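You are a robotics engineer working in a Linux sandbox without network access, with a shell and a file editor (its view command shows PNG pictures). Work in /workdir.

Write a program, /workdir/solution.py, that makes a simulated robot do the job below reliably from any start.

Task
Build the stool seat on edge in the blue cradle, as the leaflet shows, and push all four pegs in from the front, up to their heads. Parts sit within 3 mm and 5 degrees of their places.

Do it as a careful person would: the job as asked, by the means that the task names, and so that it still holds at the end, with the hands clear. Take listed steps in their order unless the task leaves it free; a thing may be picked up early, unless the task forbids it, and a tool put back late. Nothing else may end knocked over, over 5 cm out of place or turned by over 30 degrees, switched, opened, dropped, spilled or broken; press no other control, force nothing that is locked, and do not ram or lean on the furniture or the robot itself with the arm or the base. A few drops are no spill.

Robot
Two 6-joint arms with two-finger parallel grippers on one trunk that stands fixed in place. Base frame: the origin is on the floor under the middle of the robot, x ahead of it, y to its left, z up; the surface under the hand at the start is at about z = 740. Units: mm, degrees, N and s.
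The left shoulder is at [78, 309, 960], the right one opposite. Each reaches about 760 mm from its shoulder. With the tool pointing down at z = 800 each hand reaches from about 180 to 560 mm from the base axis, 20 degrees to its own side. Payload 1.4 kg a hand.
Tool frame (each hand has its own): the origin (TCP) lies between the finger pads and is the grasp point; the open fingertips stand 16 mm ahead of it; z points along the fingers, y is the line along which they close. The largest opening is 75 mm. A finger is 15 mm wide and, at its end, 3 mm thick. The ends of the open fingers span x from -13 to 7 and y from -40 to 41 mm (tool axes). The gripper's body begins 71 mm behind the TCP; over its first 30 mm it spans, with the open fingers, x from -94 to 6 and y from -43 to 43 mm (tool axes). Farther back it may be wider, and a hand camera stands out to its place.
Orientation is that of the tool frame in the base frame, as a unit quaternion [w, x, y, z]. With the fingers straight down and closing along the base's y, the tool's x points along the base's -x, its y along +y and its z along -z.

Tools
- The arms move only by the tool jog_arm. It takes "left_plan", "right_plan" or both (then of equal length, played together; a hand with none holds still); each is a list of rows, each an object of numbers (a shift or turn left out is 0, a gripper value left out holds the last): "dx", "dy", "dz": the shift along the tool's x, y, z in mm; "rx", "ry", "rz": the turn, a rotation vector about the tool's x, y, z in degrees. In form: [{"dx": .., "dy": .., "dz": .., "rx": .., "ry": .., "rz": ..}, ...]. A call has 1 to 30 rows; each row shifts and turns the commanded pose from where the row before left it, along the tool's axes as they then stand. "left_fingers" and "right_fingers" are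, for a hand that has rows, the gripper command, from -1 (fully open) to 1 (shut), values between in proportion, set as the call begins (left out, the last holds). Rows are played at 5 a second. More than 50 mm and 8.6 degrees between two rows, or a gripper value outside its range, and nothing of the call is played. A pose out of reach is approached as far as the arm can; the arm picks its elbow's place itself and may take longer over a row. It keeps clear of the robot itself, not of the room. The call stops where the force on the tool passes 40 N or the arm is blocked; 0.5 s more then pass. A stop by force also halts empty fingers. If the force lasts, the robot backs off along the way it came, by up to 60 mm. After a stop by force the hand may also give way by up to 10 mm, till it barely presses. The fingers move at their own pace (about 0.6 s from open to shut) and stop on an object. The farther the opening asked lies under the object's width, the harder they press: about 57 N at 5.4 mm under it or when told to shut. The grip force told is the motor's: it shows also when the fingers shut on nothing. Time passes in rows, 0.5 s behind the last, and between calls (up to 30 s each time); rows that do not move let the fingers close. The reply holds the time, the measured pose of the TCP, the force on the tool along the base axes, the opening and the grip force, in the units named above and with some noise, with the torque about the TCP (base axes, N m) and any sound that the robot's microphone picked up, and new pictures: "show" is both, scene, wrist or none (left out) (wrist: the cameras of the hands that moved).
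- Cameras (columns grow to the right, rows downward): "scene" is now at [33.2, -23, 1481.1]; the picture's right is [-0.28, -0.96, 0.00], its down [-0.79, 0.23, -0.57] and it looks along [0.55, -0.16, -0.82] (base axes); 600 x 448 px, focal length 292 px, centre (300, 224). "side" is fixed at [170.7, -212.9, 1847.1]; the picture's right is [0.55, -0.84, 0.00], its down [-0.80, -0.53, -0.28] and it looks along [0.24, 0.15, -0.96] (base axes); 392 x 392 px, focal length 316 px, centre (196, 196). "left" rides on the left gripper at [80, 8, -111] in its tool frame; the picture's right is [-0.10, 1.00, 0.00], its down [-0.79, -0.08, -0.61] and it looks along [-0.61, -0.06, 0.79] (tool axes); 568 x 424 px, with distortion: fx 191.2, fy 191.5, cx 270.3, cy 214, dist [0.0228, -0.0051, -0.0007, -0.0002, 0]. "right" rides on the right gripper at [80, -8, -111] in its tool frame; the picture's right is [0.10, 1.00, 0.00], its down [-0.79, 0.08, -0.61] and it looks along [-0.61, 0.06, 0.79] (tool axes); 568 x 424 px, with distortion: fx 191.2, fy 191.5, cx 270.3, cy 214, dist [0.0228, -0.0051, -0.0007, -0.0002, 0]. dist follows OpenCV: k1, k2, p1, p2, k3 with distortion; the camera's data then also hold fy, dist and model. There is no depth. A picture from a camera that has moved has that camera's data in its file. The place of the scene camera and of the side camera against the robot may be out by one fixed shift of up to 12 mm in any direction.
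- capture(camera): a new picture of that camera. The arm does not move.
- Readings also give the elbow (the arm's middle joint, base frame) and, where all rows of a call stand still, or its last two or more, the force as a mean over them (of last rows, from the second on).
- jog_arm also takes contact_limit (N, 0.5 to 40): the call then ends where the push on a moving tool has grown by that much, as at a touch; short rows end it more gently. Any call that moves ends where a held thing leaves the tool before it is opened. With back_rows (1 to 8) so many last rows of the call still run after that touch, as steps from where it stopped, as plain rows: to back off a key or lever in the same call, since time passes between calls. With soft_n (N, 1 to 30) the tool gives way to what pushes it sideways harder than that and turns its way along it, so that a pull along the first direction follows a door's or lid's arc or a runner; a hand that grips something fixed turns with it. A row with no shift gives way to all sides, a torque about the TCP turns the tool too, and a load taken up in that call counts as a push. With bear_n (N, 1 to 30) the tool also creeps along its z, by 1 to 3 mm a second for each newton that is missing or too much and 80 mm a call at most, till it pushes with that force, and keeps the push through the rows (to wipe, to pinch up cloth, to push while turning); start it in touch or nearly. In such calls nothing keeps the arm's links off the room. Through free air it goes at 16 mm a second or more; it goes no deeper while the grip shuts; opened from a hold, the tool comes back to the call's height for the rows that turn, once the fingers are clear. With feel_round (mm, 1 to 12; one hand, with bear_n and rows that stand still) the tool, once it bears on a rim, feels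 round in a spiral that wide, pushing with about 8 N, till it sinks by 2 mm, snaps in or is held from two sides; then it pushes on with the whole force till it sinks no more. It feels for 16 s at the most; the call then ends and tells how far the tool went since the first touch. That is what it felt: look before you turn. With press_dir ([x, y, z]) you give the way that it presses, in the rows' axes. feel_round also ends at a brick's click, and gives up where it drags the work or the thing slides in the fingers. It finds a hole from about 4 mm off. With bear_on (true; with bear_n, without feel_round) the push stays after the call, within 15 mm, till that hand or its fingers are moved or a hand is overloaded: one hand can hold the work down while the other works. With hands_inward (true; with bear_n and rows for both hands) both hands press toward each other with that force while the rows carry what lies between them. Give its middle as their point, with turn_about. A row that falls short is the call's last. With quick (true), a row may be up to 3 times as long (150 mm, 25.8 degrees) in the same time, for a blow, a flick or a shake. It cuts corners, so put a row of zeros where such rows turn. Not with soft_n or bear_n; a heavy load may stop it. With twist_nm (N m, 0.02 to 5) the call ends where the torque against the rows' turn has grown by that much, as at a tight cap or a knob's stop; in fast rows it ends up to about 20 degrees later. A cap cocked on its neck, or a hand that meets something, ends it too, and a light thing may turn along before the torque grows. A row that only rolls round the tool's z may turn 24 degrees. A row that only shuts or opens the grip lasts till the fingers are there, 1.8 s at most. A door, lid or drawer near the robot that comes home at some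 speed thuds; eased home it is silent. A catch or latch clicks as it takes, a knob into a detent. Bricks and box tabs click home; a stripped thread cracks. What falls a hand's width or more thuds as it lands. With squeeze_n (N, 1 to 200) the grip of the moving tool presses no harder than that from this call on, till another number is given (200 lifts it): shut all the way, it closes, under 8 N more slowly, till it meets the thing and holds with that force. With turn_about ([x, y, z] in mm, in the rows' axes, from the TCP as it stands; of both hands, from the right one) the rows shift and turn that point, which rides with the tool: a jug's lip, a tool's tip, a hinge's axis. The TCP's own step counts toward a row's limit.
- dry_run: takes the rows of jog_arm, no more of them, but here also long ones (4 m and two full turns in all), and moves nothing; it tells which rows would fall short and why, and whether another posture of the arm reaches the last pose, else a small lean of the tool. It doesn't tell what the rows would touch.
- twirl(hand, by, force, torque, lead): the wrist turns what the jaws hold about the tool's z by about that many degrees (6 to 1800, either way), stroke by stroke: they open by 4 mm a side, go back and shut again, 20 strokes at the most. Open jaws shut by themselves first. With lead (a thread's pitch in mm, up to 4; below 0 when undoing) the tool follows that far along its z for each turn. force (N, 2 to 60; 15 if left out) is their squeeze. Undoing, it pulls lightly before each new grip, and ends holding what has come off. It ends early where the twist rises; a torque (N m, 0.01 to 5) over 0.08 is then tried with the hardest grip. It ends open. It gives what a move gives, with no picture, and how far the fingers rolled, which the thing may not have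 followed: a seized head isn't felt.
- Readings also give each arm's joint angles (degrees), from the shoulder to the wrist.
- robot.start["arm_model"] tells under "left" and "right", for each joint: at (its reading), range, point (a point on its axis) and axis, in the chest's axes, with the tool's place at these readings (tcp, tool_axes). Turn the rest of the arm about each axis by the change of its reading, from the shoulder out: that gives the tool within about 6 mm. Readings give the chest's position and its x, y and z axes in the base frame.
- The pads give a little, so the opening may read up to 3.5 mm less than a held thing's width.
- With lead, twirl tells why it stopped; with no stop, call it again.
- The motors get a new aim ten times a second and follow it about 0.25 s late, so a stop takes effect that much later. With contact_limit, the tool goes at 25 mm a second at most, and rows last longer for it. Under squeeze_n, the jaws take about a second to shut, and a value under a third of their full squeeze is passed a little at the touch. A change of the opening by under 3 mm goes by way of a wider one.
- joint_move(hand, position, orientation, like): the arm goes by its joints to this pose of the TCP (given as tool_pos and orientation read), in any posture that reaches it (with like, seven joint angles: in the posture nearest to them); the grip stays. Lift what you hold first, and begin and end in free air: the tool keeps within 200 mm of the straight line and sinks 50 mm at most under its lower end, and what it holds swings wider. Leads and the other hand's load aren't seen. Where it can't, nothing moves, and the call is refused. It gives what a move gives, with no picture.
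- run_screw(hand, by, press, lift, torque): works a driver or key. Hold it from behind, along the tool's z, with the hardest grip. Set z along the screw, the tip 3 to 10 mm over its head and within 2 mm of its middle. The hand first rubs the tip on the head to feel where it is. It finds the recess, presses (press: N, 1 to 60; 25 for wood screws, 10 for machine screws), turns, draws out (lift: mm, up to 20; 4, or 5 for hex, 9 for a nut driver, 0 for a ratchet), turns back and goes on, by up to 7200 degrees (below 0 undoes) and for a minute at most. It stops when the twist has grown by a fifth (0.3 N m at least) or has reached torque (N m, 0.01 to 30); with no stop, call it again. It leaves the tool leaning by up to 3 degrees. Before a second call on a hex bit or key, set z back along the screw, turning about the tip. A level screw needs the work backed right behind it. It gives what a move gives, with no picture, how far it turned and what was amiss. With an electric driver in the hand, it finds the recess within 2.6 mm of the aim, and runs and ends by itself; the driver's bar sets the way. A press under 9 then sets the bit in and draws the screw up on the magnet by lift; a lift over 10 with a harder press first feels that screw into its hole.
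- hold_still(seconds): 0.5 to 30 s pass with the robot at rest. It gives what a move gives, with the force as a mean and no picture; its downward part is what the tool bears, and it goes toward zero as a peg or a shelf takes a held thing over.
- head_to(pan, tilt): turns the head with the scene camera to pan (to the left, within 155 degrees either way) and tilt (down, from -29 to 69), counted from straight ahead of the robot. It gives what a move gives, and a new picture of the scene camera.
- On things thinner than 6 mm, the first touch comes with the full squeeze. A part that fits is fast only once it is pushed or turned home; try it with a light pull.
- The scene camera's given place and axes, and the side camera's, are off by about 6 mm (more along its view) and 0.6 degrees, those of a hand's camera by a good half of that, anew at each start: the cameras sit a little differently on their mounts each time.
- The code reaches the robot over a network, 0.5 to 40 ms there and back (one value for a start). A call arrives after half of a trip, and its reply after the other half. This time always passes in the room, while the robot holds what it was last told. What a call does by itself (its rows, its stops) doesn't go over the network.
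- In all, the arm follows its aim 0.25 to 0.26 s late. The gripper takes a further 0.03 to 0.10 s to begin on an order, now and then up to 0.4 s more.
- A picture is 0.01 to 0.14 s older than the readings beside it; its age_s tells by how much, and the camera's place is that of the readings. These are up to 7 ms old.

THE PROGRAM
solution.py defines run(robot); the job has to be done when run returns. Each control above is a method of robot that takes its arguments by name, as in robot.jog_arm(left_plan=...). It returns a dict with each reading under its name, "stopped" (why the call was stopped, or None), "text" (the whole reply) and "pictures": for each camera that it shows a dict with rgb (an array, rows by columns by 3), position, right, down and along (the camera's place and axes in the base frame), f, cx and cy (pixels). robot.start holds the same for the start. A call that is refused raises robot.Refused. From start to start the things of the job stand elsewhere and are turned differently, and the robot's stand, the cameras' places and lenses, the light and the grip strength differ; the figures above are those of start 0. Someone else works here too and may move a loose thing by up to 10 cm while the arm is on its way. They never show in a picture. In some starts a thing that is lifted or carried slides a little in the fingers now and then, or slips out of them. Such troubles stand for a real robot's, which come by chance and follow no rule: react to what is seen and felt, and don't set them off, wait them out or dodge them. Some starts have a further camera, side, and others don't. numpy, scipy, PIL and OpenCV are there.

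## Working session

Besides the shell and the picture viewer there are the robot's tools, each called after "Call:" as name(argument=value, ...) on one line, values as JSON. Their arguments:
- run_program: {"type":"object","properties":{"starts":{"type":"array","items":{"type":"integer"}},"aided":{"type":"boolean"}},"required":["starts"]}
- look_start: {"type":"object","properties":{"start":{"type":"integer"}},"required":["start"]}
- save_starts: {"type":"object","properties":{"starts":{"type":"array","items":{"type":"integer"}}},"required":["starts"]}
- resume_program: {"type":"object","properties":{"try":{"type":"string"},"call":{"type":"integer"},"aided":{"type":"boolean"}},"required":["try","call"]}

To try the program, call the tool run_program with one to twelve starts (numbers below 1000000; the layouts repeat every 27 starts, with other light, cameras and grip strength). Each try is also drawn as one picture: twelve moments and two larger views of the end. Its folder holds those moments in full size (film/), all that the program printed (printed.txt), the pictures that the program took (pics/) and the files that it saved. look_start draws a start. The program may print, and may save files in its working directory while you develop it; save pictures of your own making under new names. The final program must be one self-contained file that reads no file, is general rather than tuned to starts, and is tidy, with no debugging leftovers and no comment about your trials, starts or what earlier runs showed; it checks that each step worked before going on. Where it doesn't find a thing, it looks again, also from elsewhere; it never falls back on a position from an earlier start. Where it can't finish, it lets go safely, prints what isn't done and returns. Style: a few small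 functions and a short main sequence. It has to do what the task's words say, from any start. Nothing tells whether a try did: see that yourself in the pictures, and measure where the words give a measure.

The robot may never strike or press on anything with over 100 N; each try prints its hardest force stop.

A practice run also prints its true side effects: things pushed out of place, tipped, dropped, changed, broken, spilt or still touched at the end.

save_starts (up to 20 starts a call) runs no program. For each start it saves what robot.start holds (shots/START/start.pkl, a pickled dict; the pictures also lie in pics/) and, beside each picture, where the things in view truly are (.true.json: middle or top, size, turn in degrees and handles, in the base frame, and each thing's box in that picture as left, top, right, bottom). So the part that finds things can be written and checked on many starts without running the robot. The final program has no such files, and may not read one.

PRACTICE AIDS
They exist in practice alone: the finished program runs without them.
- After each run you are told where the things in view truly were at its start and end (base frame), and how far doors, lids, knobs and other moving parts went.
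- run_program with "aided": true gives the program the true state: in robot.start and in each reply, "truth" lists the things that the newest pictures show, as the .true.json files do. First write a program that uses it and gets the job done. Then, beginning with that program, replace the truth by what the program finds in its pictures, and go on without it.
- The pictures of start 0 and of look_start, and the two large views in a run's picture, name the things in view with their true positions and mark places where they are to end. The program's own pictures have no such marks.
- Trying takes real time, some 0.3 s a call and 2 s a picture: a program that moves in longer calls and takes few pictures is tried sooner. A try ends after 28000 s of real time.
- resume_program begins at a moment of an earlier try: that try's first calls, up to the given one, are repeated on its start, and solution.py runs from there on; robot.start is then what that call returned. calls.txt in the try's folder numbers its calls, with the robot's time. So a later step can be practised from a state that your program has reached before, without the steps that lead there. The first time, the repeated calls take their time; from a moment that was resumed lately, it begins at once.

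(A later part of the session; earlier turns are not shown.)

```bash
cd /workdir && cat src/i_joining.py
```

```text
# ---------------------------------------------------------------- putting in

SEARCH = 1.6 * np.array([(0, 0), (0, 0), (1, 0), (-1, 0), (0, 1), (0, -1)])  # where to try, beside an opening as it is seen


def watch(bench, joint, arm):
    """Takes a hand's camera to where it sees the joint well. Tells whether there is such a place."""
    seat, room = bench.seat(joint), Room(bench, arm)
    room.balls = np.vstack([room.balls + np.r_[ahead * bench.way(joint), 5] for ahead in (0, 28, 56)])  # the other's stroke
    points = np.vstack([joint.tips - back * joint.axis for back in (joint.depth + 1, 40, 60)])
    if joint.shape is RAIL:
        sight = (1, 0, .33 if joint is TOP else -.6)
        return look_at(bench, room, apply(seat, points - (13, 0, 0)), seat[:3, :3] @ sight, 190)
    side = np.sign(apply(inv(seat), arm.pivots[0])[1])
    return look_at(bench, room, apply(seat, points), seat[:3, :3] @ (.5, -side, -.4), 160)


def view_work(bench, joint, arm):
    """A new view from a hand's camera, and how the parts that a joint goes into have swayed, if they show."""
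    bench.sway = EYE
    view = bench.view(arm, steady=TOP not in joint.hosts)
    A = adjoint(inv(arm.T) @ bench.seat(BOTTOM))
    play = spread(.7, .7, .2, .1, 2.5 if TOP in joint.hosts else 1 if joint is TOP else .5, .3)
    fit = bench.fit(view, joint.hosts or [bench.cradle], arm.T, arm.doubt() + A @ play @ A.T)
    return view, fit.move if fit.found else None


def observe(bench, joint, arm, eyes):
    """Looks at the held part and the work. Gives how far it has to go, how far it is off, and the work's lean."""
    looks = [(eye, *view_work(bench, joint, eye)) for eye in eyes]
    sways, seen = [sway for _, _, sway in looks if sway is not None], False
    if not sways:
        raise Setback('the work is not to be seen in its place')
    bench.sway = sways[0]
    for eye, view, sway in looks:
        if eye is arm:
            seen |= track_load(bench, arm, view)
        elif sway is not None:
            view.T = bench.sway @ inv(sway) @ view.T
            seen |= track_load(bench, arm, view, arm.doubt() + (spread(1.2, .6) if arm in eyes else spread(4, 1)))
        log('    ', eye.name[0], untwist(inv(bench.seat(joint)) @ arm.T @ arm.grip).round(1), np.round(bench.offset(joint, arm.T @ arm.grip), 1), 'sway', None if sway is None else untwist(inv(bench.cradle.T @ joint.T) @ sway @ bench.cradle.T @ joint.T).round(1)[[0, 1, 2, 4]])  #dbg
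    if not seen:
        raise Setback('the part is not to be seen in the hand')
    return *bench.offset(joint, arm.T @ arm.grip), norm(untwist(sways[-1])[3:])


def short_of(bench, joint, arm, togo, offset=0):
    """The pose of the tool that leaves its part so far short of the seat, and by the offset beside it."""
    return bench.seat(joint) @ shift(*offset - togo * joint.axis) @ inv(arm.grip)


def line_up(bench, joint, arm, eyes):
    """Brings the held part to rest right before its opening, where arm and grip are measured anew."""
    for attempt in range(5):
        arm.settle(short_of(bench, joint, arm, joint.depth + 7), bench.way(joint))
        if observe(bench, joint, arm, eyes)[1] < 2 + attempt / 2:
            return
    raise Setback('the part cannot be lined up')


def push_in(bench, joint, arm, eyes, offset):
    """Runs the held part into its opening and pushes it on, step by step. Gives how far it then has to go."""
    togo, stalls, force = joint.depth - 1.5, 0, 0 if TOP in joint.hosts else 1.5 if joint in PEGS else 2.5
    arm.settle(short_of(bench, joint, arm, joint.depth + 3, offset), bench.way(joint), beyond=10)
    for _ in range(12):
        before, (togo, aside, lean) = togo, observe(bench, joint, arm, eyes)
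        stalls = stalls + 1 if before - togo < 1.5 else 0
        log('  push', round(togo, 1), stalls, 'aside', round(aside, 1), offset, truth_near(bench, joint))  #dbg
        entered = togo < joint.depth - (3.5 if joint in PEGS else 1.2)
        astray = stalls > 0 and togo > joint.caught and aside > 2.2 + norm(offset)
        missed = togo > joint.depth + 1.5 or stalls > 1 and not entered or astray
        stuck = stalls > (0 if togo < joint.caught - 4 else 3) or lean > 3.5
        if togo < joint.enough or missed or stuck:
            break
        arm.advance(short_of(bench, joint, arm, max(togo - 8, joint.enough - 4), offset))
        if stalls and force and entered:
            arm.shove(min(stalls, 2) * force * bench.way(joint), apply(arm.T @ arm.grip, joint.tips.mean(0)))
    return togo


def gauge(bench, joint, eye):
    """Measures how far the part in a joint has yet to go. Tells whether it shows there."""
    view, sway = view_work(bench, joint, eye)
    if sway is None:
        return False
    bench.sway, along = sway, np.r_[joint.axis, 0, 0, 0]
    play, others = spread(.35, .3 + 60 / joint.shape.size) + 25 * np.outer(along, along), bench.standing(joint)
    poses = [bench.seat(joint) @ shift(*-togo * joint.axis) for togo in (0, max(bench.built[joint], 8))]
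    fit = max((PartFit(view, joint.shape, T, T @ shift(*.6 * joint.tips.mean(0)), play, others) for T in poses),
              key=lambda fit: fit.quality)
    note(view, 'gauge', fit, [(joint.shape, fit.raw)], others)  #dbg
    if fit.found and along @ fit.cov @ along < 2.5:
        bench.built[joint] = bench.offset(joint, fit.T)[0]
    log('  gauge', eye.name, round(bench.offset(joint, fit.T)[0], 1), 'sd', np.sqrt(along @ fit.cov @ along).round(2), untwist(inv(bench.seat(joint)) @ fit.T).round(1), truth_near(bench, joint))  #dbg
    bench.sway = EYE
    return fit.found


def insert(bench, joint):
    """Fetches a part, lines it up, pushes it into the joint and lets go."""
    arm = fetch(bench, joint)
    other = bench.other(arm)
    park(bench, other)
    travel(bench, arm, short_of(bench, joint, arm, joint.depth + STANDBY))
    eyes = [arm]
    if joint is not BOTTOM and watch(bench, joint, other):
        eyes = [other] if joint is TOP else [arm, other]
    arm.way_out = -35 * bench.way(joint)
    observe(bench, joint, arm, eyes)
    for offset in SEARCH @ np.eye(3)[joint.axis == 0]:
        line_up(bench, joint, arm, eyes)
        togo = push_in(bench, joint, arm, eyes, offset)
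        if togo < joint.caught:
            bench.built[joint] = max(togo, 2 * joint.home)
            let_go(arm, -60 * arm.T[:3, 2] if joint in SLATS else -50 * bench.way(joint))
            if joint not in PEGS:  # these are always pressed home
                gauge(bench, joint, eyes[-1])
            return
    raise Setback('the part did not go in')


def prodding(bench, joint):
    """The arm and the tool's pose that set the shut fingertips on the part's back, when it is home."""
    back = {PEG: (-22.5, 0, 0), SLAT: (0, 0, 109), RAIL: (0, RNG.choice(SIDES) * PITCH / 2, 15)}[joint.shape]
    spot, corner = bench.seat(joint) @ shift(*back), shift(12 if joint.shape is PEG else -7, 0, -16)
    poses = [(abs(heading) / 20 + abs(lean - 55) / 10, spot @ turn(z=heading) @ leaning(0, 0, lean) @ corner)
             for heading in (0, -20, 20) for lean in (55, 48, 62)]
    rooms = [Room(bench, arm, floor=0, but=[joint], alone=True) for arm in bench.arms]
    best = least((cost + strain(room, T, [-45 * bench.way(joint)], 0) + norm((room.arm.T - T)[:3, 3]) / 200, room.arm, T)
                 for room in rooms for cost, T in poses)
    if not best:
        raise Setback('no hand reaches the part')
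    return best[1:]


def look_again(bench, joint, arm):
    """Gauges a joint from other places. A part that doesn't show there counts as out of it if it is found elsewhere."""
    eye = bench.other(arm)
    if any(watch(bench, joint, eye) and gauge(bench, joint, eye) for _ in range(2)) or gauge(bench, joint, arm):
        return True
    togo = bench.built.pop(joint)
    with contextlib.suppress(Setback):
        survey(bench)
    if bench.missing(joint.shape):
        bench.built[joint] = togo
    return False


def press_home(bench, joint):
    """Presses a part that stands proud home with the fingertips, while the other hand watches."""
    arm, T = prodding(bench, joint)
    eye, way, beyond = bench.other(arm), bench.way(joint), 8
    park(bench, eye)
    arm.fingers(0)
    travel(bench, arm, shift(*-(bench.built[joint] + 25) * way) @ T)
    sway = view_work(bench, joint, arm)[1]
    T = T if sway is None else sway @ T
    eye = eye if watch(bench, joint, eye) else arm
    gauge(bench, joint, eye)
    gaps = [bench.built[joint]]
    for _ in range(6):
        arm.way_out = -(25 + beyond) * way
        arm.settle(shift(*-(gaps[-1] + 4) * way) @ T, way, beyond=int(gaps[-1] + 4 + beyond))
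        arm.leave()
        if not (gauge(bench, joint, eye) or look_again(bench, joint, arm)):
            raise Setback('the part is not to be seen in its joint')
        gaps.append(bench.built[joint])
        if gaps[-1] <= joint.home >= min(gaps[:-1]):  # it takes two looks to trust that
            return
        beyond = min(beyond + min(gaps) + 2, 22)
    if bench.built[joint] > joint.home:
        raise Setback('the part does not go home')


# ---------------------------------------------------------------- the job

PATIENCE = 20  # setbacks


def back_off(bench):
    """After a setback: notes what the hands still hold and takes them clear."""
    bench.sway, bench.surveyed = EYE, False
    for arm in bench.arms:
        with contextlib.suppress(Setback):
            if arm.held:
                arm.fingers(0)
        if arm.width < EMPTY:
            arm.held = None
        with contextlib.suppress(Setback):
            if not arm.held and arm.way_out is not None:
                arm.fingers(arm.width + 20)
            arm.leave()


def unfinished(bench):
    return [joint for joint in JOINTS if bench.built.get(joint, np.inf) > joint.home]


def build(bench):
    """Works through the joints in their order, and goes on after setbacks."""
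    while unfinished(bench) and bench.setbacks < PATIENCE:
        joint = unfinished(bench)[0]
        try:
            if not bench.cradle:
                survey(bench)
            log('##', joint.name, bench.built.get(joint))  #dbg
            snap(bench)  #dbg
            (press_home if joint in bench.built else insert)(bench, joint)
            print(short(joint), f'{bench.built[joint]:.1f}', end='; ')  #dbg
        except (Setback, bench.robot.Refused) as why:
            print(f'{joint.name}: {why}')
            log('!!', traceback.format_exc()[-900:])  #dbg
            bench.setbacks += 1
            back_off(bench)


def finish(bench):
    """Lays down what is still held, takes the hands clear and tells what isn't done."""
    for arm in bench.arms * 3:
        with contextlib.suppress(Setback, bench.robot.Refused):
            if arm.held:
                lay_down(bench, arm, dict.fromkeys(bench.arms, {}))
    for arm in bench.arms:
        with contextlib.suppress(Setback, bench.robot.Refused):
            if arm.held:
                let_go(arm, 50 * UP)
            park(bench, arm)
    left = ', '.join(joint.name for joint in unfinished(bench))
    print(f'Not done: {left}.' if left else 'The seat is built and all four pegs are home.')


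def run(robot):
    bench = Bench(robot)
    for arm in bench.arms:
        fit_mount(arm, robot.start['pictures'][arm.name])
    build(bench)
    finish(bench)
```

```bash
cd /workdir && cat src/c_tracker.py src/f_finding.py; cat dev/dbg.py; cat tmp/l3.py; cat tmp/plan.py
```

```text
# ---------------------------------------------------------------- fitting models to pictures

def sharpened(image):
    """The picture, crisped up as far as it takes to give all cameras about the same sharpness."""
    def slopes(picture, blur):
        return np.hypot(*np.gradient(cv2.GaussianBlur(picture.mean(2), (0, 0), blur)))

    detail, broad, fine = image - cv2.GaussianBlur(image, (0, 0), 1.3), slopes(image, 2), slopes(image, .5)
    edges = (broad > np.percentile(broad, 95)) & (fine >= .9 * cv2.dilate(fine, np.ones((3, 3))))
    return (image + float(np.clip(2.4 * (2.8 - np.median(fine[edges] / broad[edges])), 0, 2.5)) * detail).clip(0)


class View:
    """A picture, its camera's pose T and the bodies that are known to block its sight."""

    def __init__(self, picture):
        self.image = sharpened(picture['rgb'].astype(np.float32) / 255)
        self.raw = picture['rgb']  #dbg
        axes = np.column_stack([picture[key] for key in ('right', 'down', 'along')])
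        self.T = pose(picture['position'], Rotation.from_matrix(axes).as_matrix())
        self.focal = np.array([picture['f'], picture.get('fy', picture['f'])])
        self.centre = np.array([picture['cx'], picture['cy']])
        self.distortion = picture.get('dist', [0] * 5)
        self.blockers, self.sightings = [], None

    def project(self, points):
        p = apply(inv(self.T), points)
        depth = np.maximum(p[..., 2], 1e-3)
        x, y = p[..., 0] / depth, p[..., 1] / depth
        k1, k2, p1, p2, k3 = self.distortion
        r = np.minimum(x * x + y * y, 4.5)
        g = 1 + r * (k1 + r * (k2 + r * k3))
        return np.stack([x * g + 2 * p1 * x * y + p2 * (r + 2 * x * x),
                         y * g + 2 * p2 * x * y + p1 * (r + 2 * y * y)], -1) * self.focal + self.centre

    def rays(self, pixels):
        flat = ((pixels - self.centre) / self.focal)[:, None]
        flat = cv2.undistortPoints(flat, np.eye(3), np.array(self.distortion, float))[:, 0]
        return np.c_[flat, np.ones(len(flat))] @ self.T[:3, :3].T

    def grain(self):
        """Per pixel a complex number: twice the direction of the edge there, and up to 1 for its clearness."""
        smooth = cv2.GaussianBlur(self.image, (0, 0), .7)
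        down, right = np.gradient(smooth - .5 * smooth.mean(2, keepdims=True), axis=(0, 1))
        field = gaussian_filter(((down - 1j * right) ** 2).sum(2) / (smooth.mean(2) + .05) ** 2, .9)
        return field / (np.abs(field) + .002)

    def tint(self):
        """Per pixel the logarithms of red over green, of green over blue, and of green."""
        return np.log(cv2.GaussianBlur(self.image, (0, 0), 1) + .002) @ [[1, 0, 0], [-1, 1, 1], [0, -1, 0]]

    def at(self, field, pixels):
        column, row = np.moveaxis(np.rint(pixels * self.frames(pixels)[..., None]).astype(int), -1, 0)
        return field[row, column]

    def frames(self, pixels):
        return ((pixels > 3) & (pixels < np.array(self.image.shape[1::-1]) - 4)).all(-1)


def hidden(eye, points, bodies):
    """Which of the points the bodies hide from the eye."""
    result = np.zeros(len(points), bool)
    for shape, T in bodies:
        back = inv(T)
        result[~result] = shape.hides(apply(back, eye), apply(back, points[~result]))
    return result


def outline(view, bodies, others):
    """The bodies' visible edge points, with their pixels, normals in the picture and weights."""
    eye, found = view.T[:3, 3], []
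    for number, (shape, T) in enumerate(bodies):
        facing = shape.faces @ np.r_[apply(inv(T), eye), 1] > 0
        keep = facing.any(1) & ~(facing.all(1) & shape.blunt)
        found.append((apply(T, shape.points[keep]), shape.steps[keep] @ T[:3, :3].T, shape.edge[keep] + 1000 * number))
    points, steps, edge = map(np.concatenate, zip(*found))
    seen = view.frames(view.project(points))
    seen[seen] = ~hidden(eye, points[seen], [*bodies, *others, *view.blockers])
    points, steps, edge = points[seen], steps[seen], edge[seen]
    pixels = view.project(points)
    along = view.project(points + steps / 2) - view.project(points - steps / 2)
    length = norm(along, axis=1) + 1e-9
    normals, weights = along[:, ::-1] * [-1, 1] / length[:, None], np.minimum(length / 3, 1.3)
    a, b = cKDTree(pixels).query_pairs(4, output_type='ndarray').T
    blurred = ((edge[a] != edge[b]) & (np.abs((normals[a] * normals[b]).sum(1)) > .8)
               & (np.abs(((pixels[a] - pixels[b]) * normals[a]).sum(1)) < 2.2))
    weights[np.r_[a[blurred], b[blurred]]] *= .25
    return points, pixels, normals, weights


def nearest_edges(view, pixels, normals, reach):
    """For each half-pixel offset along each normal: the nearest edge in the picture and its strength."""
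    offsets = np.arange(-reach - 1.5, reach + 1.6, .5)
    profile = 0
    for aside in (-1.2, 0, 1.2):
        spots = (pixels + aside * normals[:, ::-1] * [-1, 1])[:, None] + offsets[:, None] * normals[:, None]
        profile += cv2.remap(view.image, spots.astype(np.float32), None, cv2.INTER_CUBIC,
                             borderMode=cv2.BORDER_REPLICATE) / 3
    change = profile[:, 4:] - profile[:, :-4]
    slope = norm(change - .5 * change.mean(2, keepdims=True), axis=2)
    a, b, c, offsets = slope[:, :-2], slope[:, 1:-1], slope[:, 2:], offsets[3:-3]
    contrast = 14.3 * b / (profile[:, 3:-3].mean(2) + .05)
    peak = (b >= a) & (b > c) & (contrast > .3)
    place = np.where(peak, offsets + .25 * (a - c) / np.minimum(a - 2 * b + c, -1e-9), 1e3)
    strength = np.where(peak, contrast ** 2 / (contrast ** 2 + 1), 0)
    rows, index = np.arange(len(pixels))[:, None], np.arange(len(offsets))
    below = np.maximum.accumulate(np.where(peak, index, 0), 1)
    above = np.minimum.accumulate(np.where(peak, index, index[-1])[:, ::-1], 1)[:, ::-1]
    pull = [strength[rows, i] / (1 + (place[rows, i] - offsets) ** 2) for i in (below, above)]
    best = np.where(pull[0] > pull[1], below, above)
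    return place[rows, best], strength[rows, best]


class Fit:
    """The motion that lays bodies on their edges in a view, given its covariance in some frame.

    move: that motion, in the world; twist and cov: the same in the frame, and what is left unsure;
    weight: how much edge should be visible; quality: the share of it that was found.
    """

    def __init__(self, view, bodies, frame, cov, others=(), guesses=200, start=0):
        basis, u = np.linalg.cholesky(cov), np.zeros(6) + start
        self.quality, self.weight, information = 0, 0, np.eye(6)
        for count, scale in ((guesses, 1), (guesses // 5 + 1, .25), (1, 0), (1, 0)):
            move = frame @ twist(basis @ u) @ inv(frame)
            points, pixels, normals, weights = outline(view, [(s, move @ T) for s, T in bodies], others)
            if len(points) < 8:
                break
            self.weight = weights.sum()
            if count > 1 and len(points) > 400:
                some = RNG.choice(len(points), 400, replace=False)
                points, pixels, normals, weights = points[some], pixels[some], normals[some], weights[some]
            nudged = [view.project(points + .01 * (b[:3] + np.cross(np.radians(b[3:]), points)))
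                      for b in (adjoint(shift(*(move @ frame)[:3, 3] - frame[:3, 3]) @ frame) @ basis).T]
            J = 100 * ((np.array(nudged) - pixels) * normals).sum(2).T
            tries = RNG.normal(size=(count, 6)) * scale * (np.arange(count) > 0)[:, None]
            reach = int(np.clip(4 + 2.5 * scale * np.percentile(norm(J, axis=1), 80), 4, 45))
            u, self.quality, information = descend(u, tries, J, weights, *nearest_edges(view, pixels, normals, reach))
        self.twist, self.cov = basis @ u, basis @ inv(information) @ basis.T
        self.move = frame @ twist(self.twist) @ inv(frame)
        self.found = self.weight > 8 and self.quality > .5


class PartFit(Fit):
    """The fit of one small body, whose apparent size is a poor measure of its distance."""

    def __init__(self, view, shape, T, frame, cov, others, guesses=200):
        depth = np.r_[(view.T - T)[:3, 3] @ frame[:3, :3] * .8 / shape.size, 0, 0, 0]
        total = cov + np.outer(depth, depth)
        super().__init__(view, [(shape, T)], frame, total, others, guesses)
        self.raw = self.move @ T  #dbg
        gain = cov @ inv(total)
        self.twist, self.cov = gain @ self.twist, cov - gain @ (total - self.cov) @ gain.T
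        self.T = frame @ twist(self.twist) @ inv(frame) @ T


def descend(u, tries, J, weights, place, strength):
    """Robust least squares from many starting points at once; gives the best of them."""
    rows, middle = np.arange(len(J)), place.shape[1] // 2
    JJ = (J[:, :, None] * J[:, None]).reshape(len(J), -1)
    for width in (4, 3, 2.5, 2, 1.5, 1.2, 1, .8, .8) if len(tries) > 1 else (.8, .7, .6, .6):
        offsets = tries @ J.T
        i = np.clip(np.rint(2 * offsets) + middle, 0, 2 * middle).astype(int)
        miss = place[rows, i] - offsets
        match = weights * strength[rows, i] / (1 + (miss / width) ** 2)
        w = match / (width ** 2 + miss ** 2)
        information = (w @ JJ).reshape(-1, 6, 6) + np.eye(6)
        tries = tries + solve(information, ((w * miss) @ J - tries - u)[..., None])[..., 0]
    best = np.argmax(match.sum(1) - .5 * ((tries + u) ** 2).sum(1))
    return u + tries[best], match[best].sum() / weights.sum(), information[best]


# ---------------------------------------------------------------- finding things

TABLE = 740
# Each kind of part: what is seen of it at rest, and its pose over the surface.
RESTS = [(SLAT, STORED_SLAT, shift(z=110)), (SLAT, SLAT, shift(z=7) @ turn(y=90)),
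         (RAIL, RAIL, shift(z=15)), (RAIL, RAIL, shift(z=12) @ turn(y=90)), (PEG, PEG, shift(z=7))]
# The tint of each thing, and how much that varies with the light.
TINTS = {CRADLE: ((-.1, -.16, -.55), (.16, .16, .6)), RAIL: ((.17, .36, -.35), (.2, .22, .6)),
         SLAT: ((.17, .28, -.48), (.15, .17, .5)), PEG: ((.5, .6, -.95), (.2, .24, .75))}
TINTS[STORED_SLAT] = TINTS[SLAT]


def resemblance(view, shape, pixels, along, weights, inner):
    """How well outlines, lengthwise and crosswise alike, and the tint within them match the picture."""
    way = np.exp(2j * np.angle(along))
    share = .5 + .5 * np.cos(np.angle(way) - np.angle((weights * way).sum(-1, keepdims=True)))
    match = view.frames(pixels) * (view.at(view.grain, pixels) * way.conj()).real
    lengthwise, crosswise = ((w * match).sum(-1) / (w.sum(-1) + 1e-9) for w in (weights * share, weights * (1 - share)))
    tint, width = TINTS[shape]
    off = (((view.at(view.tint, inner) - tint) / width) ** 2).sum(-1)
    return np.sqrt(lengthwise.clip(0) * (crosswise + .1).clip(0) * (view.frames(inner) / (1 + off ** 3)).mean(-1))


def likeness(bench, view, part):
    """How much the view shows the part where it is thought to be, and how much of it should show."""
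    others, inner = bench.standing(part) + bench.loads(), apply(part.T, part.shape.core)
    _, pixels, normals, weights = outline(view, [(part.shape, part.T)], others)
    inner = inner[~hidden(view.T[:3, 3], inner, others + view.blockers)]
    if not len(inner):
        return 0, 1e-3
    score = resemblance(view, part.shape, pixels, normals @ (1j, -1), weights, view.project(inner))
    return score * (len(inner) / len(part.shape.core)) ** .4, weights.sum() + 1e-3


def placed(points, places):
    """The points, laid down at each of some places (x, y, z, turn in radians)."""
    flat = points[..., :2] @ (1, 1j) * np.exp(1j * places[:, 3:]) + places[:, :1] + 1j * places[:, 1:2]
    return np.stack([flat.real, flat.imag, points[..., 2] + places[:, 2:3]], -1)


def guess_places(view, points, steps, levels, count=200000):
    """Places that put one of these level edge points on an edge in the picture."""
    eye, pixels = view.T[:3, 3], np.argwhere(np.abs(view.grain) > .4)[:, ::-1]
    along = np.exp(.5j * np.angle(view.at(view.grain, pixels)))
    i, k, z = RNG.integers(len(pixels), size=count), RNG.integers(len(points), size=count), RNG.choice(levels, count)
    a, b = ((eye[:2] + ray[:, :2] * ((points[k, 2] + z - eye[2]) / ray[:, 2].clip(None, -1e-3))[:, None]) @ (1, 1j)
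            for ray in (view.rays(pixels + step)[i] for step in (0, np.c_[along.real, along.imag])))
    yaw = np.angle((b - a) * RNG.choice(SIDES, count) / (steps[k, :2] @ (1, 1j)))
    flat = a - points[k, :2] @ (1, 1j) * np.exp(1j * yaw)
    return np.c_[flat.real, flat.imag, z, yaw]


def candidates(view, shape, rest, levels, possible):
    """The few poses in which a shape at rest looks most like something in the view."""
    points, steps, faces = apply(rest, shape.points), shape.steps @ rest[:3, :3].T, shape.faces @ inv(rest)

    def rate(places, some):
        eye = placed((view.T[:3, 3] - places[:, :3])[:, None], places * (0, 0, 0, -1))[:, 0]
        facing = (np.einsum('nk,sfk->nsf', eye, faces[some, :, :3]) + faces[some, :, 3] > 0).any(2)
        a, b, inner = (view.project(placed(p, places)) for p in (points[some], (points + steps)[some], apply(rest, shape.core)))
        return resemblance(view, shape, a, (b - a) @ (1, 1j), facing * norm(b - a, axis=2), inner)

    upper = (np.abs(steps[:, 2]) < .01) & (faces[..., 2] > .5).any(1)
    places = guess_places(view, points[upper], steps[upper], levels)
    places = places[possible(places[:, :3])][:40000]
    for samples, jitter in ((60, 4), (150, 2), (300, 0)):
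        some = RNG.choice(len(points), samples)
        scores = np.concatenate([rate(places[i:i + 4000], some) for i in range(0, len(places), 4000)] + [[]])
        places = places[np.argsort(-scores)[:(scores > .1).sum()]]
        places = places[np.sort(np.unique(places // (8, 8, 99, .3), axis=0, return_index=True)[1])][:250]
        places = np.vstack([places, *(places + jitter * RNG.normal(size=places.shape) * (1, 1, 0, 1 / shape.size)
                                      for _ in range(9 * (jitter > 0)))])
    apart = [p for i, p in enumerate(places) if (norm(places[:i, :2] - p[:2], axis=1) > 15).all()]
    return [shift(*p[:3]) @ turn(z=np.degrees(p[3])) @ rest for p in apart[:7]]


def resting(shape):
    """The covariance of the pose of a part that has only been glimpsed at rest."""
    return spread(5, 5, 4, *[1.5 if shape is RAIL else .7] * 2, 1.5 + 120 / shape.size)


class Sighting(Part):
    """Something that might be a loose part of some kind."""

    def __init__(self, kind, shape, T):
        super().__init__(shape, T, resting(shape))
        self.kind, self.fitted = kind, {}

    def support(self, bench, views):
        """Its likeness in the views, best and mean alike, and the part as the most telling view shows it."""
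        for view in views:
            if view not in self.fitted:
                self.fitted[view] = Part(self.shape, self.T, self.cov + spread(2, .5))
                bench.refit(view, self.fitted[view])
        scores, weights = np.transpose([likeness(bench, view, self.fitted[view]) for view in views])
        return (scores.max() + np.average(scores, weights=weights)) / 2, self.fitted[views[np.argmax(scores * weights)]]


def sightings(bench, view):
    """Whatever in a view might be a loose part."""
    def on_bench(points):
        x, y, z = apply(inv(bench.cradle.T), points).T
        over_cradle = (np.abs(x) < 70) & (np.abs(y) < 140)
        return (x > -200) & (x < np.where(np.abs(y) < 230, 170, 240)) & (np.abs(y) < 560) & ((z > BOARD + 5) == over_cradle)

    found = [Sighting(kind, shape, T) for kind, shape, rest in RESTS
             if bench.needs(kind) and (kind is not PEG or view.T[2, 3] < TABLE + 550)
             for T in candidates(view, shape, rest, TABLE + np.array([BOARD, BOARD, 20]), on_bench)]
    if BOTTOM not in bench.built:  # a rail may lie askew in the cradle
        found.append(Sighting(RAIL, RAIL, bench.seat(BOTTOM) @ shift(-2, 0, 4) @ turn(y=15)))
    for sighting in found:
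        bench.refit(view, sighting)
    return [sighting for sighting in found if likeness(bench, view, sighting)[0] > .2]


def take_stock(bench, views):
    """Takes those sightings for the loose parts that all views bear out best, and that don't overlap."""
    bench.sockets = [socket for socket in bench.sockets if all(norm((part.T - socket.T)[:3, 3]) > 25 for part in bench.loose)]
    bench.loose, options = [], []
    for view in views:
        view.sightings = sightings(bench, view) if view.sightings is None else view.sightings
        options += view.sightings
    while True:
        taken = bench.bodies([bench.cradle, *bench.built, *bench.loose])
        options = [option for option in options if bench.missing(option.kind) > 0 and not any(
            shape.holds(apply(inv(T) @ option.T, option.shape.core)).any() for shape, T in taken)]
        best = least((-score - .2 * (option.shape is STORED_SLAT), option, part) for option in options
                     for score, part in [option.support(bench, views)] if score > .31)
        if not best:
            return
        _, option, part = best
        options.remove(option)
        bench.loose.append(Part(option.kind, part.T, part.cov))
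        bench.loose[-1].score = -best[0] - .2 * (part.shape is STORED_SLAT)  #dbg
        if option.shape is STORED_SLAT:
            bench.sockets.append(Part(SOCKET, part.T))
import sys,pickle,os,time,atexit,traceback
np.set_printoptions(suppress=True,precision=2,linewidth=200)
DBG=dict(n=0,log=[],verbose=True)
def note(view,what,fit,bodies,others):
    if what=='part' and sys._getframe(2).f_code.co_name in('sightings','support'): return
    if not hasattr(view,'im'):
        DBG['n']+=1;view.n=DBG['n'];view.lines=0
        view.im=(255*cv2.resize(view.image[...,::-1],None,fx=2.5,fy=2.5,interpolation=cv2.INTER_CUBIC).clip(0,1)**.85).astype(np.uint8)
    nm={id(s):n for n,s in dict(RAIL=RAIL,SLAT=SLAT,PEG=PEG,CRADLE=CRADLE,SOCKET=SOCKET,PALM=PALM,F0=FINGERS[0],F1=FINGERS[1]).items()};enc=lambda B:[(nm.get(id(s)),T) for s,T in B]
    a=getattr(view,'arm',None)
    rec=dict(n=view.n,what=what,T=view.T,focal=view.focal,centre=view.centre,dist=view.distortion,bodies=enc(bodies),others=enc(others),blockers=enc(view.blockers),q=fit.quality,w=fit.weight,twist=fit.twist,cov=fit.cov)
    if view.lines==0: rec['jpg']=cv2.imencode('.png',view.raw)[1]
    if a: rec.update(arm=a.name,reading=a.reading,side=a.side,aim=a.aim,mount=a.mount,load=a.held is not None)
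    rec['truth']=DBG.get('truth')
    pickle.dump(rec,open('views.pkl','ab'))
    if what=='near': bodies=bodies[:0] or bodies
    col=dict(fixed=(0,255,0),part=(255,0,255),held=(255,0,0)).get(what,(0,0,255))
    for u in outline(view,bodies,others)[1]: cv2.circle(view.im,tuple(np.round(((u+.5)*2.5-.5)*16).astype(int)),12,col,-1,cv2.LINE_AA,4)
    t=f'{what} q{fit.quality:.2f} w{fit.weight:.0f} {fit.twist.round(1)}'
    cv2.putText(view.im,f'{view.n} '+t,(8,view.im.shape[0]-12-24*view.lines),0,.7,col,2);view.lines+=1
    os.makedirs('ov',exist_ok=True);cv2.imwrite(f'ov/{view.n:03d}.jpg',view.im,[1,90])
    open('fits.txt','a').write(f'{view.n} {t}\n')
def jlog(a,path,run,free):
    e=a.q-path[-1];J=a.chain(a.q)[2]
    pickle.dump(dict(arm=a.name,q=a.q,lead=a.aim-a.reading,side=a.side,run=run,free=free,e=e,n=len(path),last=path[-1]-path[-2] if len(path)>1 else 0*e,load=a.held is not None,J=J,T=a.T,f=a.robot.last[a.name+'_ft_force'],m=a.robot.last[a.name+'_torque']),open('joints.pkl','ab'))
    open('fits.txt','a').write(f'     {a.name[0]} e={e.round(2)} side={a.side.astype(int)} run={run.round(1)} -> {(a.T[:3,:3]@(J@e)[:3]).round(1)}\n')
class Spy:
    def __init__(s,r): s.r=r;s.start=r.start;s.Refused=r.Refused;s.n=0;s.last=r.start
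    def __getattr__(s,k):
        f=getattr(s.r,k)
        def g(**a):
            o=f(**a);s.n+=1;s.last=o;DBG['truth']=[(t['name'],t['centre'],t['yaw'],t['tilt']) for t in o.get('truth') or []]
            open('fits.txt','a').write(f'  call {s.n} {k} t={o.get("t")} {o.get("stopped") or ""} {[x for x in o if "sound" in x or "reach" in x or "hear" in x]} w={o.get("left_width")},{o.get("right_width")} {[o[x] for x in o if "sound" in x] or ""}\n')
            return o
        return g
def log(*a): print(*a,file=open('fits.txt','a'))
def snap(bench):
    r=bench.robot
    for o in [bench]+bench.arms: o.robot=None
    names={id(j):i for i,j in enumerate(JOINTS)};sh={id(s):n for n,s in dict(RAIL=RAIL,SLAT=SLAT,PEG=PEG,CRADLE=CRADLE,SOCKET=SOCKET).items()}
    class P(pickle.Pickler):
        def persistent_id(s,o): return ('J',names[id(o)]) if id(o) in names else ('S',sh[id(o)]) if id(o) in sh else ('C',o.__name__) if o is Bench or o is Arm or o is Part else None
    P(open(f'snap_{r.n}.pkl','wb')).dump(bench)
    for o in [bench]+bench.arms: o.robot=r
    log('SNAP call',r.n)
def unsnap(f,robot):
    class U(pickle.Unpickler):
        def persistent_load(s,k): return JOINTS[k[1]] if k[0]=='J' else globals()[k[1]]
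    b=U(open(f,'rb')).load()
    for o in [b]+b.arms: o.robot=robot
    return b
def truth_near(b,j):
    C=b.cradle.T;out=[]
    for n,c,yaw,tilt in DBG.get('truth') or []:
        k=n.split()[-1];l=apply(inv(C),c)
        if any(dict(rail=RAIL,slat=SLAT,peg=PEG).get(k) is x.shape and norm(l-x.T[:3,3])<45 for x in [j]+j.hosts[:1]): out.append(f'{k}{l.round().astype(int)}{tilt}')
    return ' '.join(out)

plain_run=run
def run(robot): plain_run(Spy(robot))
PATIENCE=6
def short(j): return ''.join(w[0] for w in j.name.split() if w not in('of','the'))
import sys;sys.path[:0]=['/workdir/dev','/workdir/tmp']
from fake import *
b=fake(3)
for a in b.arms: a.reading=PARKED.astype(float)
for j in JOINTS[:5]: b.built[j]=0
b.loose=[p for p in b.loose if p.shape is PEG]
for j in PEGS:
  for a in b.arms:
    print(j.name,a.name)
    seat=b.seat(j);room=Room(b,a,more=[(PEG,seat)],floor=0,alone=True)
    for name,G in [(f'lean{l}',leaning(20.5,12,l)) for l in (25,38,45,52,60,70)]+[(f'h{h}l{l}',shift(x=-11.5)@turn(z=h)@leaning(l/3.5,12,l)) for h,l in ((0,0),(0,20))]:
      for k,S in enumerate(SYMMETRIES[PEG]):
        out=[];ok=0
        for back in (0,25,48):
            T=shift(*-back*b.way(j))@seat@S@G
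            goal=T;wrist,rest=(apply(P,(-44,0,-170))-a.pivots[0] for P in (goal,a.rest))
            swing=np.degrees(np.arctan2(wrist[1],wrist[0])-np.arctan2(rest[1],rest[0]))
            q,miss=a.invert(goal,np.r_[a.zero[0]+swing*a.axes[0,2],20,80,20,90,0])
            out.append(f'{q.round().astype(int)} m{miss:.0f} lw{a.leeway(q):.0f} c{room.clearance(q,20,False):.0f}');ok+=miss<15
        if ok and k in(0,1,3): print('  ',name,k,*out)
import sys,time;sys.path[:0]=['/workdir/dev','/workdir/tmp']
import lib
from fake import *
lib.log=lambda *a:None
def job(s):
    b=fake(s);out=[];pr=[];t=time.time()
    for a in b.arms: a.reading=PARKED.astype(float)
    for j in JOINTS:
        fit={a:costs(placings(b,j,a,GRASPS[j.shape])) for a in b.arms};txt=''.join(a.name[0].upper() for a in b.arms if fit[a])+':'
        try: a,p,g,T=best_pick(b,j.shape,fit)
        except Setback: out.append(txt+'NOPICK');b.built[j]=0;continue
        c=picks(b,p,a,[g])[g][0];b.loose.remove(p);txt+=a.name[0]+f'{c:.0f}'
        for k in range(3):
            h=Grasp(g.T@twist(RNG.normal(size=6)*[1.5,0,1.5,0,1.5,0]),g.width,0);pl=placings(b,j,a,[h],4)
            e=pl[h][0] if pl else np.inf
            plan=e>AWKWARD and meeting(b,j.shape,a,{h:0},takings(j.shape,a,b.other(a),fit))
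            if pl and not(plan and plan[0]<e+1): txt+=f'+{pl[h][0]:.0f}';break
            if not plan: txt+='LAY';break
            a=b.other(a);g=plan[2];txt+=f'>{plan[0]:.0f}'
        else: txt+='LOOP'
        out.append(txt);b.built[j]=0
        try: pr.append(prodding(b,j)[0].name[0])
        except Setback: pr.append('-')
    return f'{s} {time.time()-t:.0f}s '+' '.join(out)+' '+''.join(pr)
if __name__=='__main__':
    from multiprocessing import Pool
    for r in Pool(2).imap(job,list(map(int,sys.argv[1:])) or range(27)): print(r,flush=True)
```

Call:
run_program(starts=[88,89,91,92,93,94,95,96], aided=true)

```text
start 88: the program ran to its end; ended at 1071 s after 410 calls; force stops 0; side effects: none; picture: runs/046_start88/film.png
truly, at the start (base frame, mm): seat slat middle [405.0, 293.0, 859.0], turned -89.0 degrees; seat slat middle [485.0, 294.0, 859.0], turned -89.0 degrees; seat slat middle [565.0, 295.0, 859.0], turned -89.0 degrees; mortised rail middle [491.0, -450.0, 755.0], turned 175.0 degrees; square peg middle [437.0, 184.0, 756.0], turned -89.0 degrees; square peg middle [435.0, -219.0, 756.0], turned -89.0 degrees; mortised rail middle [566.0, -349.0, 764.0], turned -168.0 degrees; square peg middle [537.0, 185.0, 756.0], turned -89.0 degrees; square peg middle [535.0, -218.0, 756.0], turned -89.0 degrees; parts board middle [486.0, -284.0, 744.0], turned -89.0 degrees; parts board middle [486.0, 249.0, 759.0], turned -89.0 degrees
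truly, at the end (base frame, mm): seat slat middle [508.0, 52.0, 884.0], turned -90.0 degrees; seat slat middle [508.0, -20.0, 884.0], turned -90.0 degrees; seat slat middle [508.0, -92.0, 884.0], turned -90.0 degrees; mortised rail middle [508.0, -20.0, 979.0], turned -90.0 degrees; square peg middle [496.0, -92.0, 789.0], turned -90.0 degrees; square peg middle [496.0, -92.0, 979.0], turned -90.0 degrees; mortised rail middle [508.0, -20.0, 789.0], turned -90.0 degrees; square peg middle [496.0, 52.0, 789.0], turned -90.0 degrees; square peg middle [496.0, 52.0, 979.0], turned -90.0 degrees; parts board middle [486.0, -284.0, 744.0], turned -89.0 degrees; parts board middle [485.0, 248.0, 759.0], turned -89.0 degrees
survey 3 p0.49 p0.55 p0.56 p0.60 r0.56 r0.66 s0.44 s0.45 s0.67
bottom rail: the part is not where it was
survey 3 p0.49 p0.55 p0.59 p0.70 r0.54 r0.63 s0.54 s0.57 s0.71
br -0.1; ls 0.3; ms -0.4; rs 1.4; tr 0.8; lptr 7.1; lptr -0.4; rptr 8.5; rptr -0.1; lpbr 7.5; lpbr 0.4; rpbr 5.6; rpbr 0.7; The seat is built and all four pegs are home.

start 89: the program ran to its end; ended at 1050 s after 386 calls; force stops 0; side effects: none; picture: runs/046_start89/film.png
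truly, at the start (base frame, mm): seat slat middle [452.0, 339.0, 859.0], turned -91.0 degrees; seat slat middle [532.0, 337.0, 859.0], turned -91.0 degrees; seat slat middle [612.0, 335.0, 859.0], turned -91.0 degrees; mortised rail middle [517.0, -303.0, 764.0], turned -3.0 degrees; square peg middle [479.0, 228.0, 756.0], turned -91.0 degrees; square peg middle [472.0, -230.0, 756.0], turned -93.0 degrees; mortised rail middle [470.0, -407.0, 763.0], turned 153.0 degrees; square peg middle [579.0, 226.0, 756.0], turned -91.0 degrees; square peg middle [572.0, -236.0, 756.0], turned -93.0 degrees; parts board middle [518.0, -298.0, 744.0], turned -93.0 degrees; parts board middle [530.0, 292.0, 759.0], turned -91.0 degrees
truly, at the end (base frame, mm): seat slat middle [508.0, 53.0, 884.0], turned -90.0 degrees; seat slat middle [508.0, -19.0, 884.0], turned -90.0 degrees; seat slat middle [508.0, -91.0, 884.0], turned -90.0 degrees; mortised rail middle [508.0, -19.0, 979.0], turned 90.0 degrees; square peg middle [496.0, 52.0, 979.0], turned -90.0 degrees; square peg middle [496.0, -91.0, 979.0], turned -90.0 degrees; mortised rail middle [508.0, -20.0, 789.0], turned -90.0 degrees; square peg middle [496.0, 52.0, 789.0], turned -90.0 degrees; square peg middle [496.0, -92.0, 789.0], turned -90.0 degrees; parts board middle [518.0, -298.0, 744.0], turned -93.0 degrees; parts board middle [530.0, 292.0, 759.0], turned -91.0 degrees
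survey 5 p0.43 p0.43 p0.52 p0.69 r0.69 r0.78 s0.55 s0.61 s0.66
br 1.7; ls -0.1; ms 0.4; rs 0.3; tr -0.7; lptr 5.9; lptr 0.9; rptr 3.7; rptr -0.1; lpbr 4.7; lpbr 0.9; rpbr 5.2; rpbr -0.3; The seat is built and all four pegs are home.

start 91: the program ran to its end; ended at 1021 s after 413 calls; force stops 0; side effects: none; picture: runs/046_start91/film.png
truly, at the start (base frame, mm): seat slat middle [437.0, 259.0, 859.0], turned -85.0 degrees; seat slat middle [517.0, 267.0, 859.0], turned -85.0 degrees; seat slat middle [596.0, 274.0, 859.0], turned -85.0 degrees; mortised rail middle [529.0, -359.0, 764.0], turned 7.0 degrees; square peg middle [478.0, 153.0, 756.0], turned -85.0 degrees; square peg middle [471.0, -296.0, 756.0], turned -83.0 degrees; mortised rail middle [524.0, -484.0, 762.0], turned 36.0 degrees; square peg middle [577.0, 162.0, 756.0], turned -85.0 degrees; square peg middle [570.0, -284.0, 756.0], turned -83.0 degrees; parts board middle [528.0, -354.0, 744.0], turned -83.0 degrees; parts board middle [521.0, 222.0, 759.0], turned -85.0 degrees
truly, at the end (base frame, mm): seat slat middle [558.0, 2.0, 884.0], turned -90.0 degrees; seat slat middle [558.0, -70.0, 884.0], turned -90.0 degrees; seat slat middle [558.0, -142.0, 884.0], turned -90.0 degrees; mortised rail middle [558.0, -70.0, 789.0], turned 90.0 degrees; square peg middle [546.0, -142.0, 979.0], turned -90.0 degrees; square peg middle [546.0, -142.0, 789.0], turned -90.0 degrees; mortised rail middle [558.0, -70.0, 979.0], turned 90.0 degrees; square peg middle [546.0, 3.0, 789.0], turned -90.0 degrees; square peg middle [546.0, 3.0, 979.0], turned -90.0 degrees; parts board middle [528.0, -354.0, 744.0], turned -83.0 degrees; parts board middle [521.0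, 222.0, 759.0], turned -84.0 degrees
survey 3 p0.50 p0.56 p0.63 p0.71 r0.63 r0.65 s0.47 s0.63 s0.66
br 0.3; ls 2.1; ms 1.6; rs -0.2; tr 0.9; lptr 5.5; lptr -0.5; rptr 7.7; rptr 0.1; lpbr 4.8; lpbr 0.8; rpbr 7.7; rpbr -0.0; The seat is built and all four pegs are home.

start 92: the program ran to its end; ended at 997 s after 394 calls; force stops 0; side effects: none; picture: runs/046_start92/film.png
truly, at the start (base frame, mm): seat slat middle [415.0, 395.0, 859.0], turned -95.0 degrees; seat slat middle [495.0, 387.0, 859.0], turned -95.0 degrees; seat slat middle [574.0, 380.0, 859.0], turned -95.0 degrees; mortised rail middle [445.0, -253.0, 764.0], turned -7.0 degrees; square peg middle [435.0, 282.0, 756.0], turned -95.0 degrees; square peg middle [464.0, -194.0, 756.0], turned -92.0 degrees; mortised rail middle [499.0, -354.0, 764.0], turned -169.0 degrees; square peg middle [535.0, 273.0, 756.0], turned -95.0 degrees; square peg middle [564.0, -197.0, 756.0], turned -92.0 degrees; seat cradle middle [507.0, 30.0, 770.0], turned -90.0 degrees; parts board middle [490.0, 342.0, 759.0], turned -95.0 degrees; parts board middle [512.0, -261.0, 744.0], turned -92.0 degrees
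truly, at the end (base frame, mm): seat slat middle [509.0, 102.0, 884.0], turned -90.0 degrees; seat slat middle [508.0, 30.0, 884.0], turned -90.0 degrees; seat slat middle [508.0, -42.0, 884.0], turned -90.0 degrees; mortised rail middle [508.0, 30.0, 789.0], turned 90.0 degrees; square peg middle [496.0, -42.0, 789.0], turned -92.0 degrees; square peg middle [496.0, -42.0, 979.0], turned -90.0 degrees; mortised rail middle [508.0, 30.0, 979.0], turned -90.0 degrees; square peg middle [497.0, 102.0, 979.0], turned -90.0 degrees; square peg middle [496.0, 102.0, 789.0], turned -92.0 degrees; parts board middle [490.0, 343.0, 759.0], turned -95.0 degrees; parts board middle [512.0, -261.0, 744.0], turned -92.0 degrees
survey 3 p0.47 p0.55 p0.70 p0.72 r0.62 r0.78 s0.49 s0.60 s0.65
br 0.3; ls -0.2; ms 2.0; rs 2.1; tr -0.3; lptr 4.6; lptr 0.3; rptr 3.6; rptr -0.1; lpbr 5.6; lpbr 1.0; rpbr 4.8; rpbr 0.7; The seat is built and all four pegs are home.

start 93: the program ran to its end; ended at 946 s after 378 calls; force stops 0; side effects: none; picture: runs/046_start93/film.png
truly, at the start (base frame, mm): seat slat middle [460.0, 340.0, 859.0], turned -98.0 degrees; seat slat middle [539.0, 330.0, 859.0], turned -98.0 degrees; seat slat middle [618.0, 319.0, 859.0], turned -98.0 degrees; mortised rail middle [521.0, -333.0, 764.0], turned -13.0 degrees; square peg middle [475.0, 227.0, 756.0], turned -98.0 degrees; square peg middle [429.0, -219.0, 756.0], turned -92.0 degrees; mortised rail middle [554.0, -498.0, 755.0], turned 9.0 degrees; square peg middle [574.0, 214.0, 756.0], turned -98.0 degrees; square peg middle [529.0, -223.0, 756.0], turned -92.0 degrees; parts board middle [476.0, -286.0, 744.0], turned -92.0 degrees; parts board middle [533.0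, 285.0, 759.0], turned -98.0 degrees
truly, at the end (base frame, mm): seat slat middle [508.0, 52.0, 884.0], turned -90.0 degrees; seat slat middle [508.0, -21.0, 884.0], turned -90.0 degrees; seat slat middle [508.0, -93.0, 884.0], turned -90.0 degrees; mortised rail middle [508.0, -21.0, 789.0], turned 90.0 degrees; square peg middle [496.0, -92.0, 789.0], turned -90.0 degrees; square peg middle [496.0, -92.0, 979.0], turned -90.0 degrees; mortised rail middle [508.0, -20.0, 979.0], turned 90.0 degrees; square peg middle [496.0, 51.0, 789.0], turned -90.0 degrees; square peg middle [496.0, 52.0, 979.0], turned -89.0 degrees; parts board middle [476.0, -286.0, 744.0], turned -92.0 degrees; parts board middle [532.0, 285.0, 759.0], turned -97.0 degrees
survey 3 p0.43 p0.54 p0.55 p0.65 r0.57 r0.74 s0.45 s0.55 s0.55
br 0.1; ls 1.7; ms 0.3; rs 0.3; tr 0.0; lptr 6.7; lptr -0.3; rptr 5.0; rptr 0.3; lpbr 6.5; lpbr 0.4; rpbr 4.3; rpbr 0.4; The seat is built and all four pegs are home.

start 94: the program ran to its end; ended at 933 s after 374 calls; force stops 0; side effects: none; picture: runs/046_start94/film.png
truly, at the start (base frame, mm): seat slat middle [415.0, 301.0, 859.0], turned -79.0 degrees; seat slat middle [494.0, 316.0, 859.0], turned -79.0 degrees; seat slat middle [572.0, 331.0, 859.0], turned -79.0 degrees; mortised rail middle [456.0, -292.0, 764.0], turned -171.0 degrees; square peg middle [466.0, 198.0, 756.0], turned -79.0 degrees; square peg middle [454.0, -230.0, 756.0], turned -86.0 degrees; mortised rail middle [450.0, -406.0, 763.0], turned 156.0 degrees; square peg middle [564.0, 217.0, 756.0], turned -79.0 degrees; square peg middle [553.0, -223.0, 756.0], turned -86.0 degrees; parts board middle [507.0, -292.0, 744.0], turned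 -86.0 degrees; parts board middle [502.0, 272.0, 759.0], turned -79.0 degrees
truly, at the end (base frame, mm): seat slat middle [508.0, 52.0, 884.0], turned -90.0 degrees; seat slat middle [508.0, -20.0, 884.0], turned -90.0 degrees; seat slat middle [508.0, -91.0, 884.0], turned -90.0 degrees; mortised rail middle [508.0, -20.0, 789.0], turned -90.0 degrees; square peg middle [496.0, 53.0, 979.0], turned -90.0 degrees; square peg middle [496.0, -92.0, 789.0], turned -90.0 degrees; mortised rail middle [508.0, -19.0, 979.0], turned -90.0 degrees; square peg middle [496.0, 53.0, 789.0], turned -90.0 degrees; square peg middle [496.0, -91.0, 979.0], turned -90.0 degrees; parts board middle [507.0, -292.0, 744.0], turned -86.0 degrees; parts board middle [502.0, 271.0, 759.0], turned -79.0 degrees
survey 3 p0.36 p0.38 p0.49 p0.54 r0.66 r0.70 s0.38 s0.41 s0.60
br 1.8; ls 0.2; ms 2.5; rs 3.4; rs 2.2; tr 0.2; lptr 7.9; lptr 0.7; rptr 7.0; rptr -0.4; lpbr 5.9; lpbr 0.7; rpbr 7.6; rpbr 0.3; The seat is built and all four pegs are home.

start 95: the program ran to its end; ended at 906 s after 363 calls; force stops 0; side effects: none; picture: runs/046_start95/film.png
truly, at the start (base frame, mm): seat slat middle [420.0, 298.0, 859.0], turned -99.0 degrees; seat slat middle [499.0, 285.0, 859.0], turned -99.0 degrees; seat slat middle [578.0, 273.0, 859.0], turned -99.0 degrees; mortised rail middle [424.0, -463.0, 764.0], turned -13.0 degrees; square peg middle [433.0, 184.0, 756.0], turned -99.0 degrees; square peg middle [448.0, -322.0, 756.0], turned -103.0 degrees; mortised rail middle [424.0, -277.0, 764.0], turned -16.0 degrees; square peg middle [532.0, 169.0, 756.0], turned -99.0 degrees; square peg middle [545.0, -345.0, 756.0], turned -103.0 degrees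; seat cradle middle [507.0, -70.0, 770.0], turned -90.0 degrees; parts board middle [492.0, 241.0, 759.0], turned -99.0 degrees; parts board middle [481.0, -396.0, 744.0], turned -103.0 degrees
truly, at the end (base frame, mm): seat slat middle [508.0, 1.0, 884.0], turned -90.0 degrees; seat slat middle [508.0, -71.0, 884.0], turned -90.0 degrees; seat slat middle [508.0, -143.0, 884.0], turned -90.0 degrees; mortised rail middle [508.0, -71.0, 789.0], turned 90.0 degrees; square peg middle [496.0, -143.0, 789.0], turned -90.0 degrees; square peg middle [496.0, -142.0, 979.0], turned -90.0 degrees; mortised rail middle [508.0, -70.0, 979.0], turned 90.0 degrees; square peg middle [496.0, 1.0, 789.0], turned -90.0 degrees; square peg middle [496.0, 2.0, 979.0], turned -90.0 degrees; parts board middle [481.0, -396.0, 744.0], turned -103.0 degrees; parts board middle [492.0, 241.0, 759.0], turned -99.0 degrees
survey 3 p0.46 p0.53 p0.56 p0.71 r0.71 r0.72 s0.52 s0.62 s0.74
br 0.2; ls 0.4; ms 2.1; rs 0.7; tr -1.2; lptr 6.0; lptr -0.2; rptr 3.6; rptr -0.7; lpbr 3.6; lpbr 0.1; rpbr 5.3; rpbr 0.7; The seat is built and all four pegs are home.

start 96: the program ran to its end; ended at 1030 s after 417 calls; force stops 0; side effects: none; picture: runs/046_start96/film.png
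truly, at the start (base frame, mm): seat slat middle [424.0, 406.0, 859.0], turned -90.0 degrees; seat slat middle [504.0, 405.0, 859.0], turned -90.0 degrees; seat slat middle [584.0, 405.0, 859.0], turned -90.0 degrees; mortised rail middle [497.0, -232.0, 764.0], turned -19.0 degrees; square peg middle [454.0, 296.0, 756.0], turned -90.0 degrees; square peg middle [472.0, -150.0, 756.0], turned -109.0 degrees; mortised rail middle [563.0, -388.0, 752.0], turned 2.0 degrees; square peg middle [554.0, 295.0, 756.0], turned -90.0 degrees; square peg middle [567.0, -182.0, 756.0], turned -109.0 degrees; parts board middle [498.0, -227.0, 744.0], turned -109.0 degrees; parts board middle [504.0, 360.0, 759.0], turned -90.0 degrees
truly, at the end (base frame, mm): seat slat middle [508.0, 151.0, 884.0], turned -90.0 degrees; seat slat middle [508.0, 79.0, 884.0], turned -90.0 degrees; seat slat middle [508.0, 7.0, 884.0], turned -90.0 degrees; mortised rail middle [508.0, 79.0, 789.0], turned 90.0 degrees; square peg middle [496.0, 7.0, 789.0], turned -90.0 degrees; square peg middle [496.0, 152.0, 789.0], turned -90.0 degrees; mortised rail middle [508.0, 80.0, 979.0], turned -90.0 degrees; square peg middle [496.0, 151.0, 979.0], turned -89.0 degrees; square peg middle [496.0, 8.0, 979.0], turned -90.0 degrees; parts board middle [503.0, 360.0, 759.0], turned -90.0 degrees; parts board middle [498.0, -226.0, 744.0], turned -109.0 degrees
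survey 3 p0.40 p0.47 p0.66 p0.71 r0.56 r0.75 s0.52 s0.55 s0.64
br 0.2; ls 0.0; ms 0.6; rs 1.7; tr -0.6; lptr 4.7; lptr 0.9; rptr 4.4; rptr 0.0; lpbr 3.9; lpbr 0.6; rpbr 4.3; rpbr 0.6; The seat is built and all four pegs are home.
```

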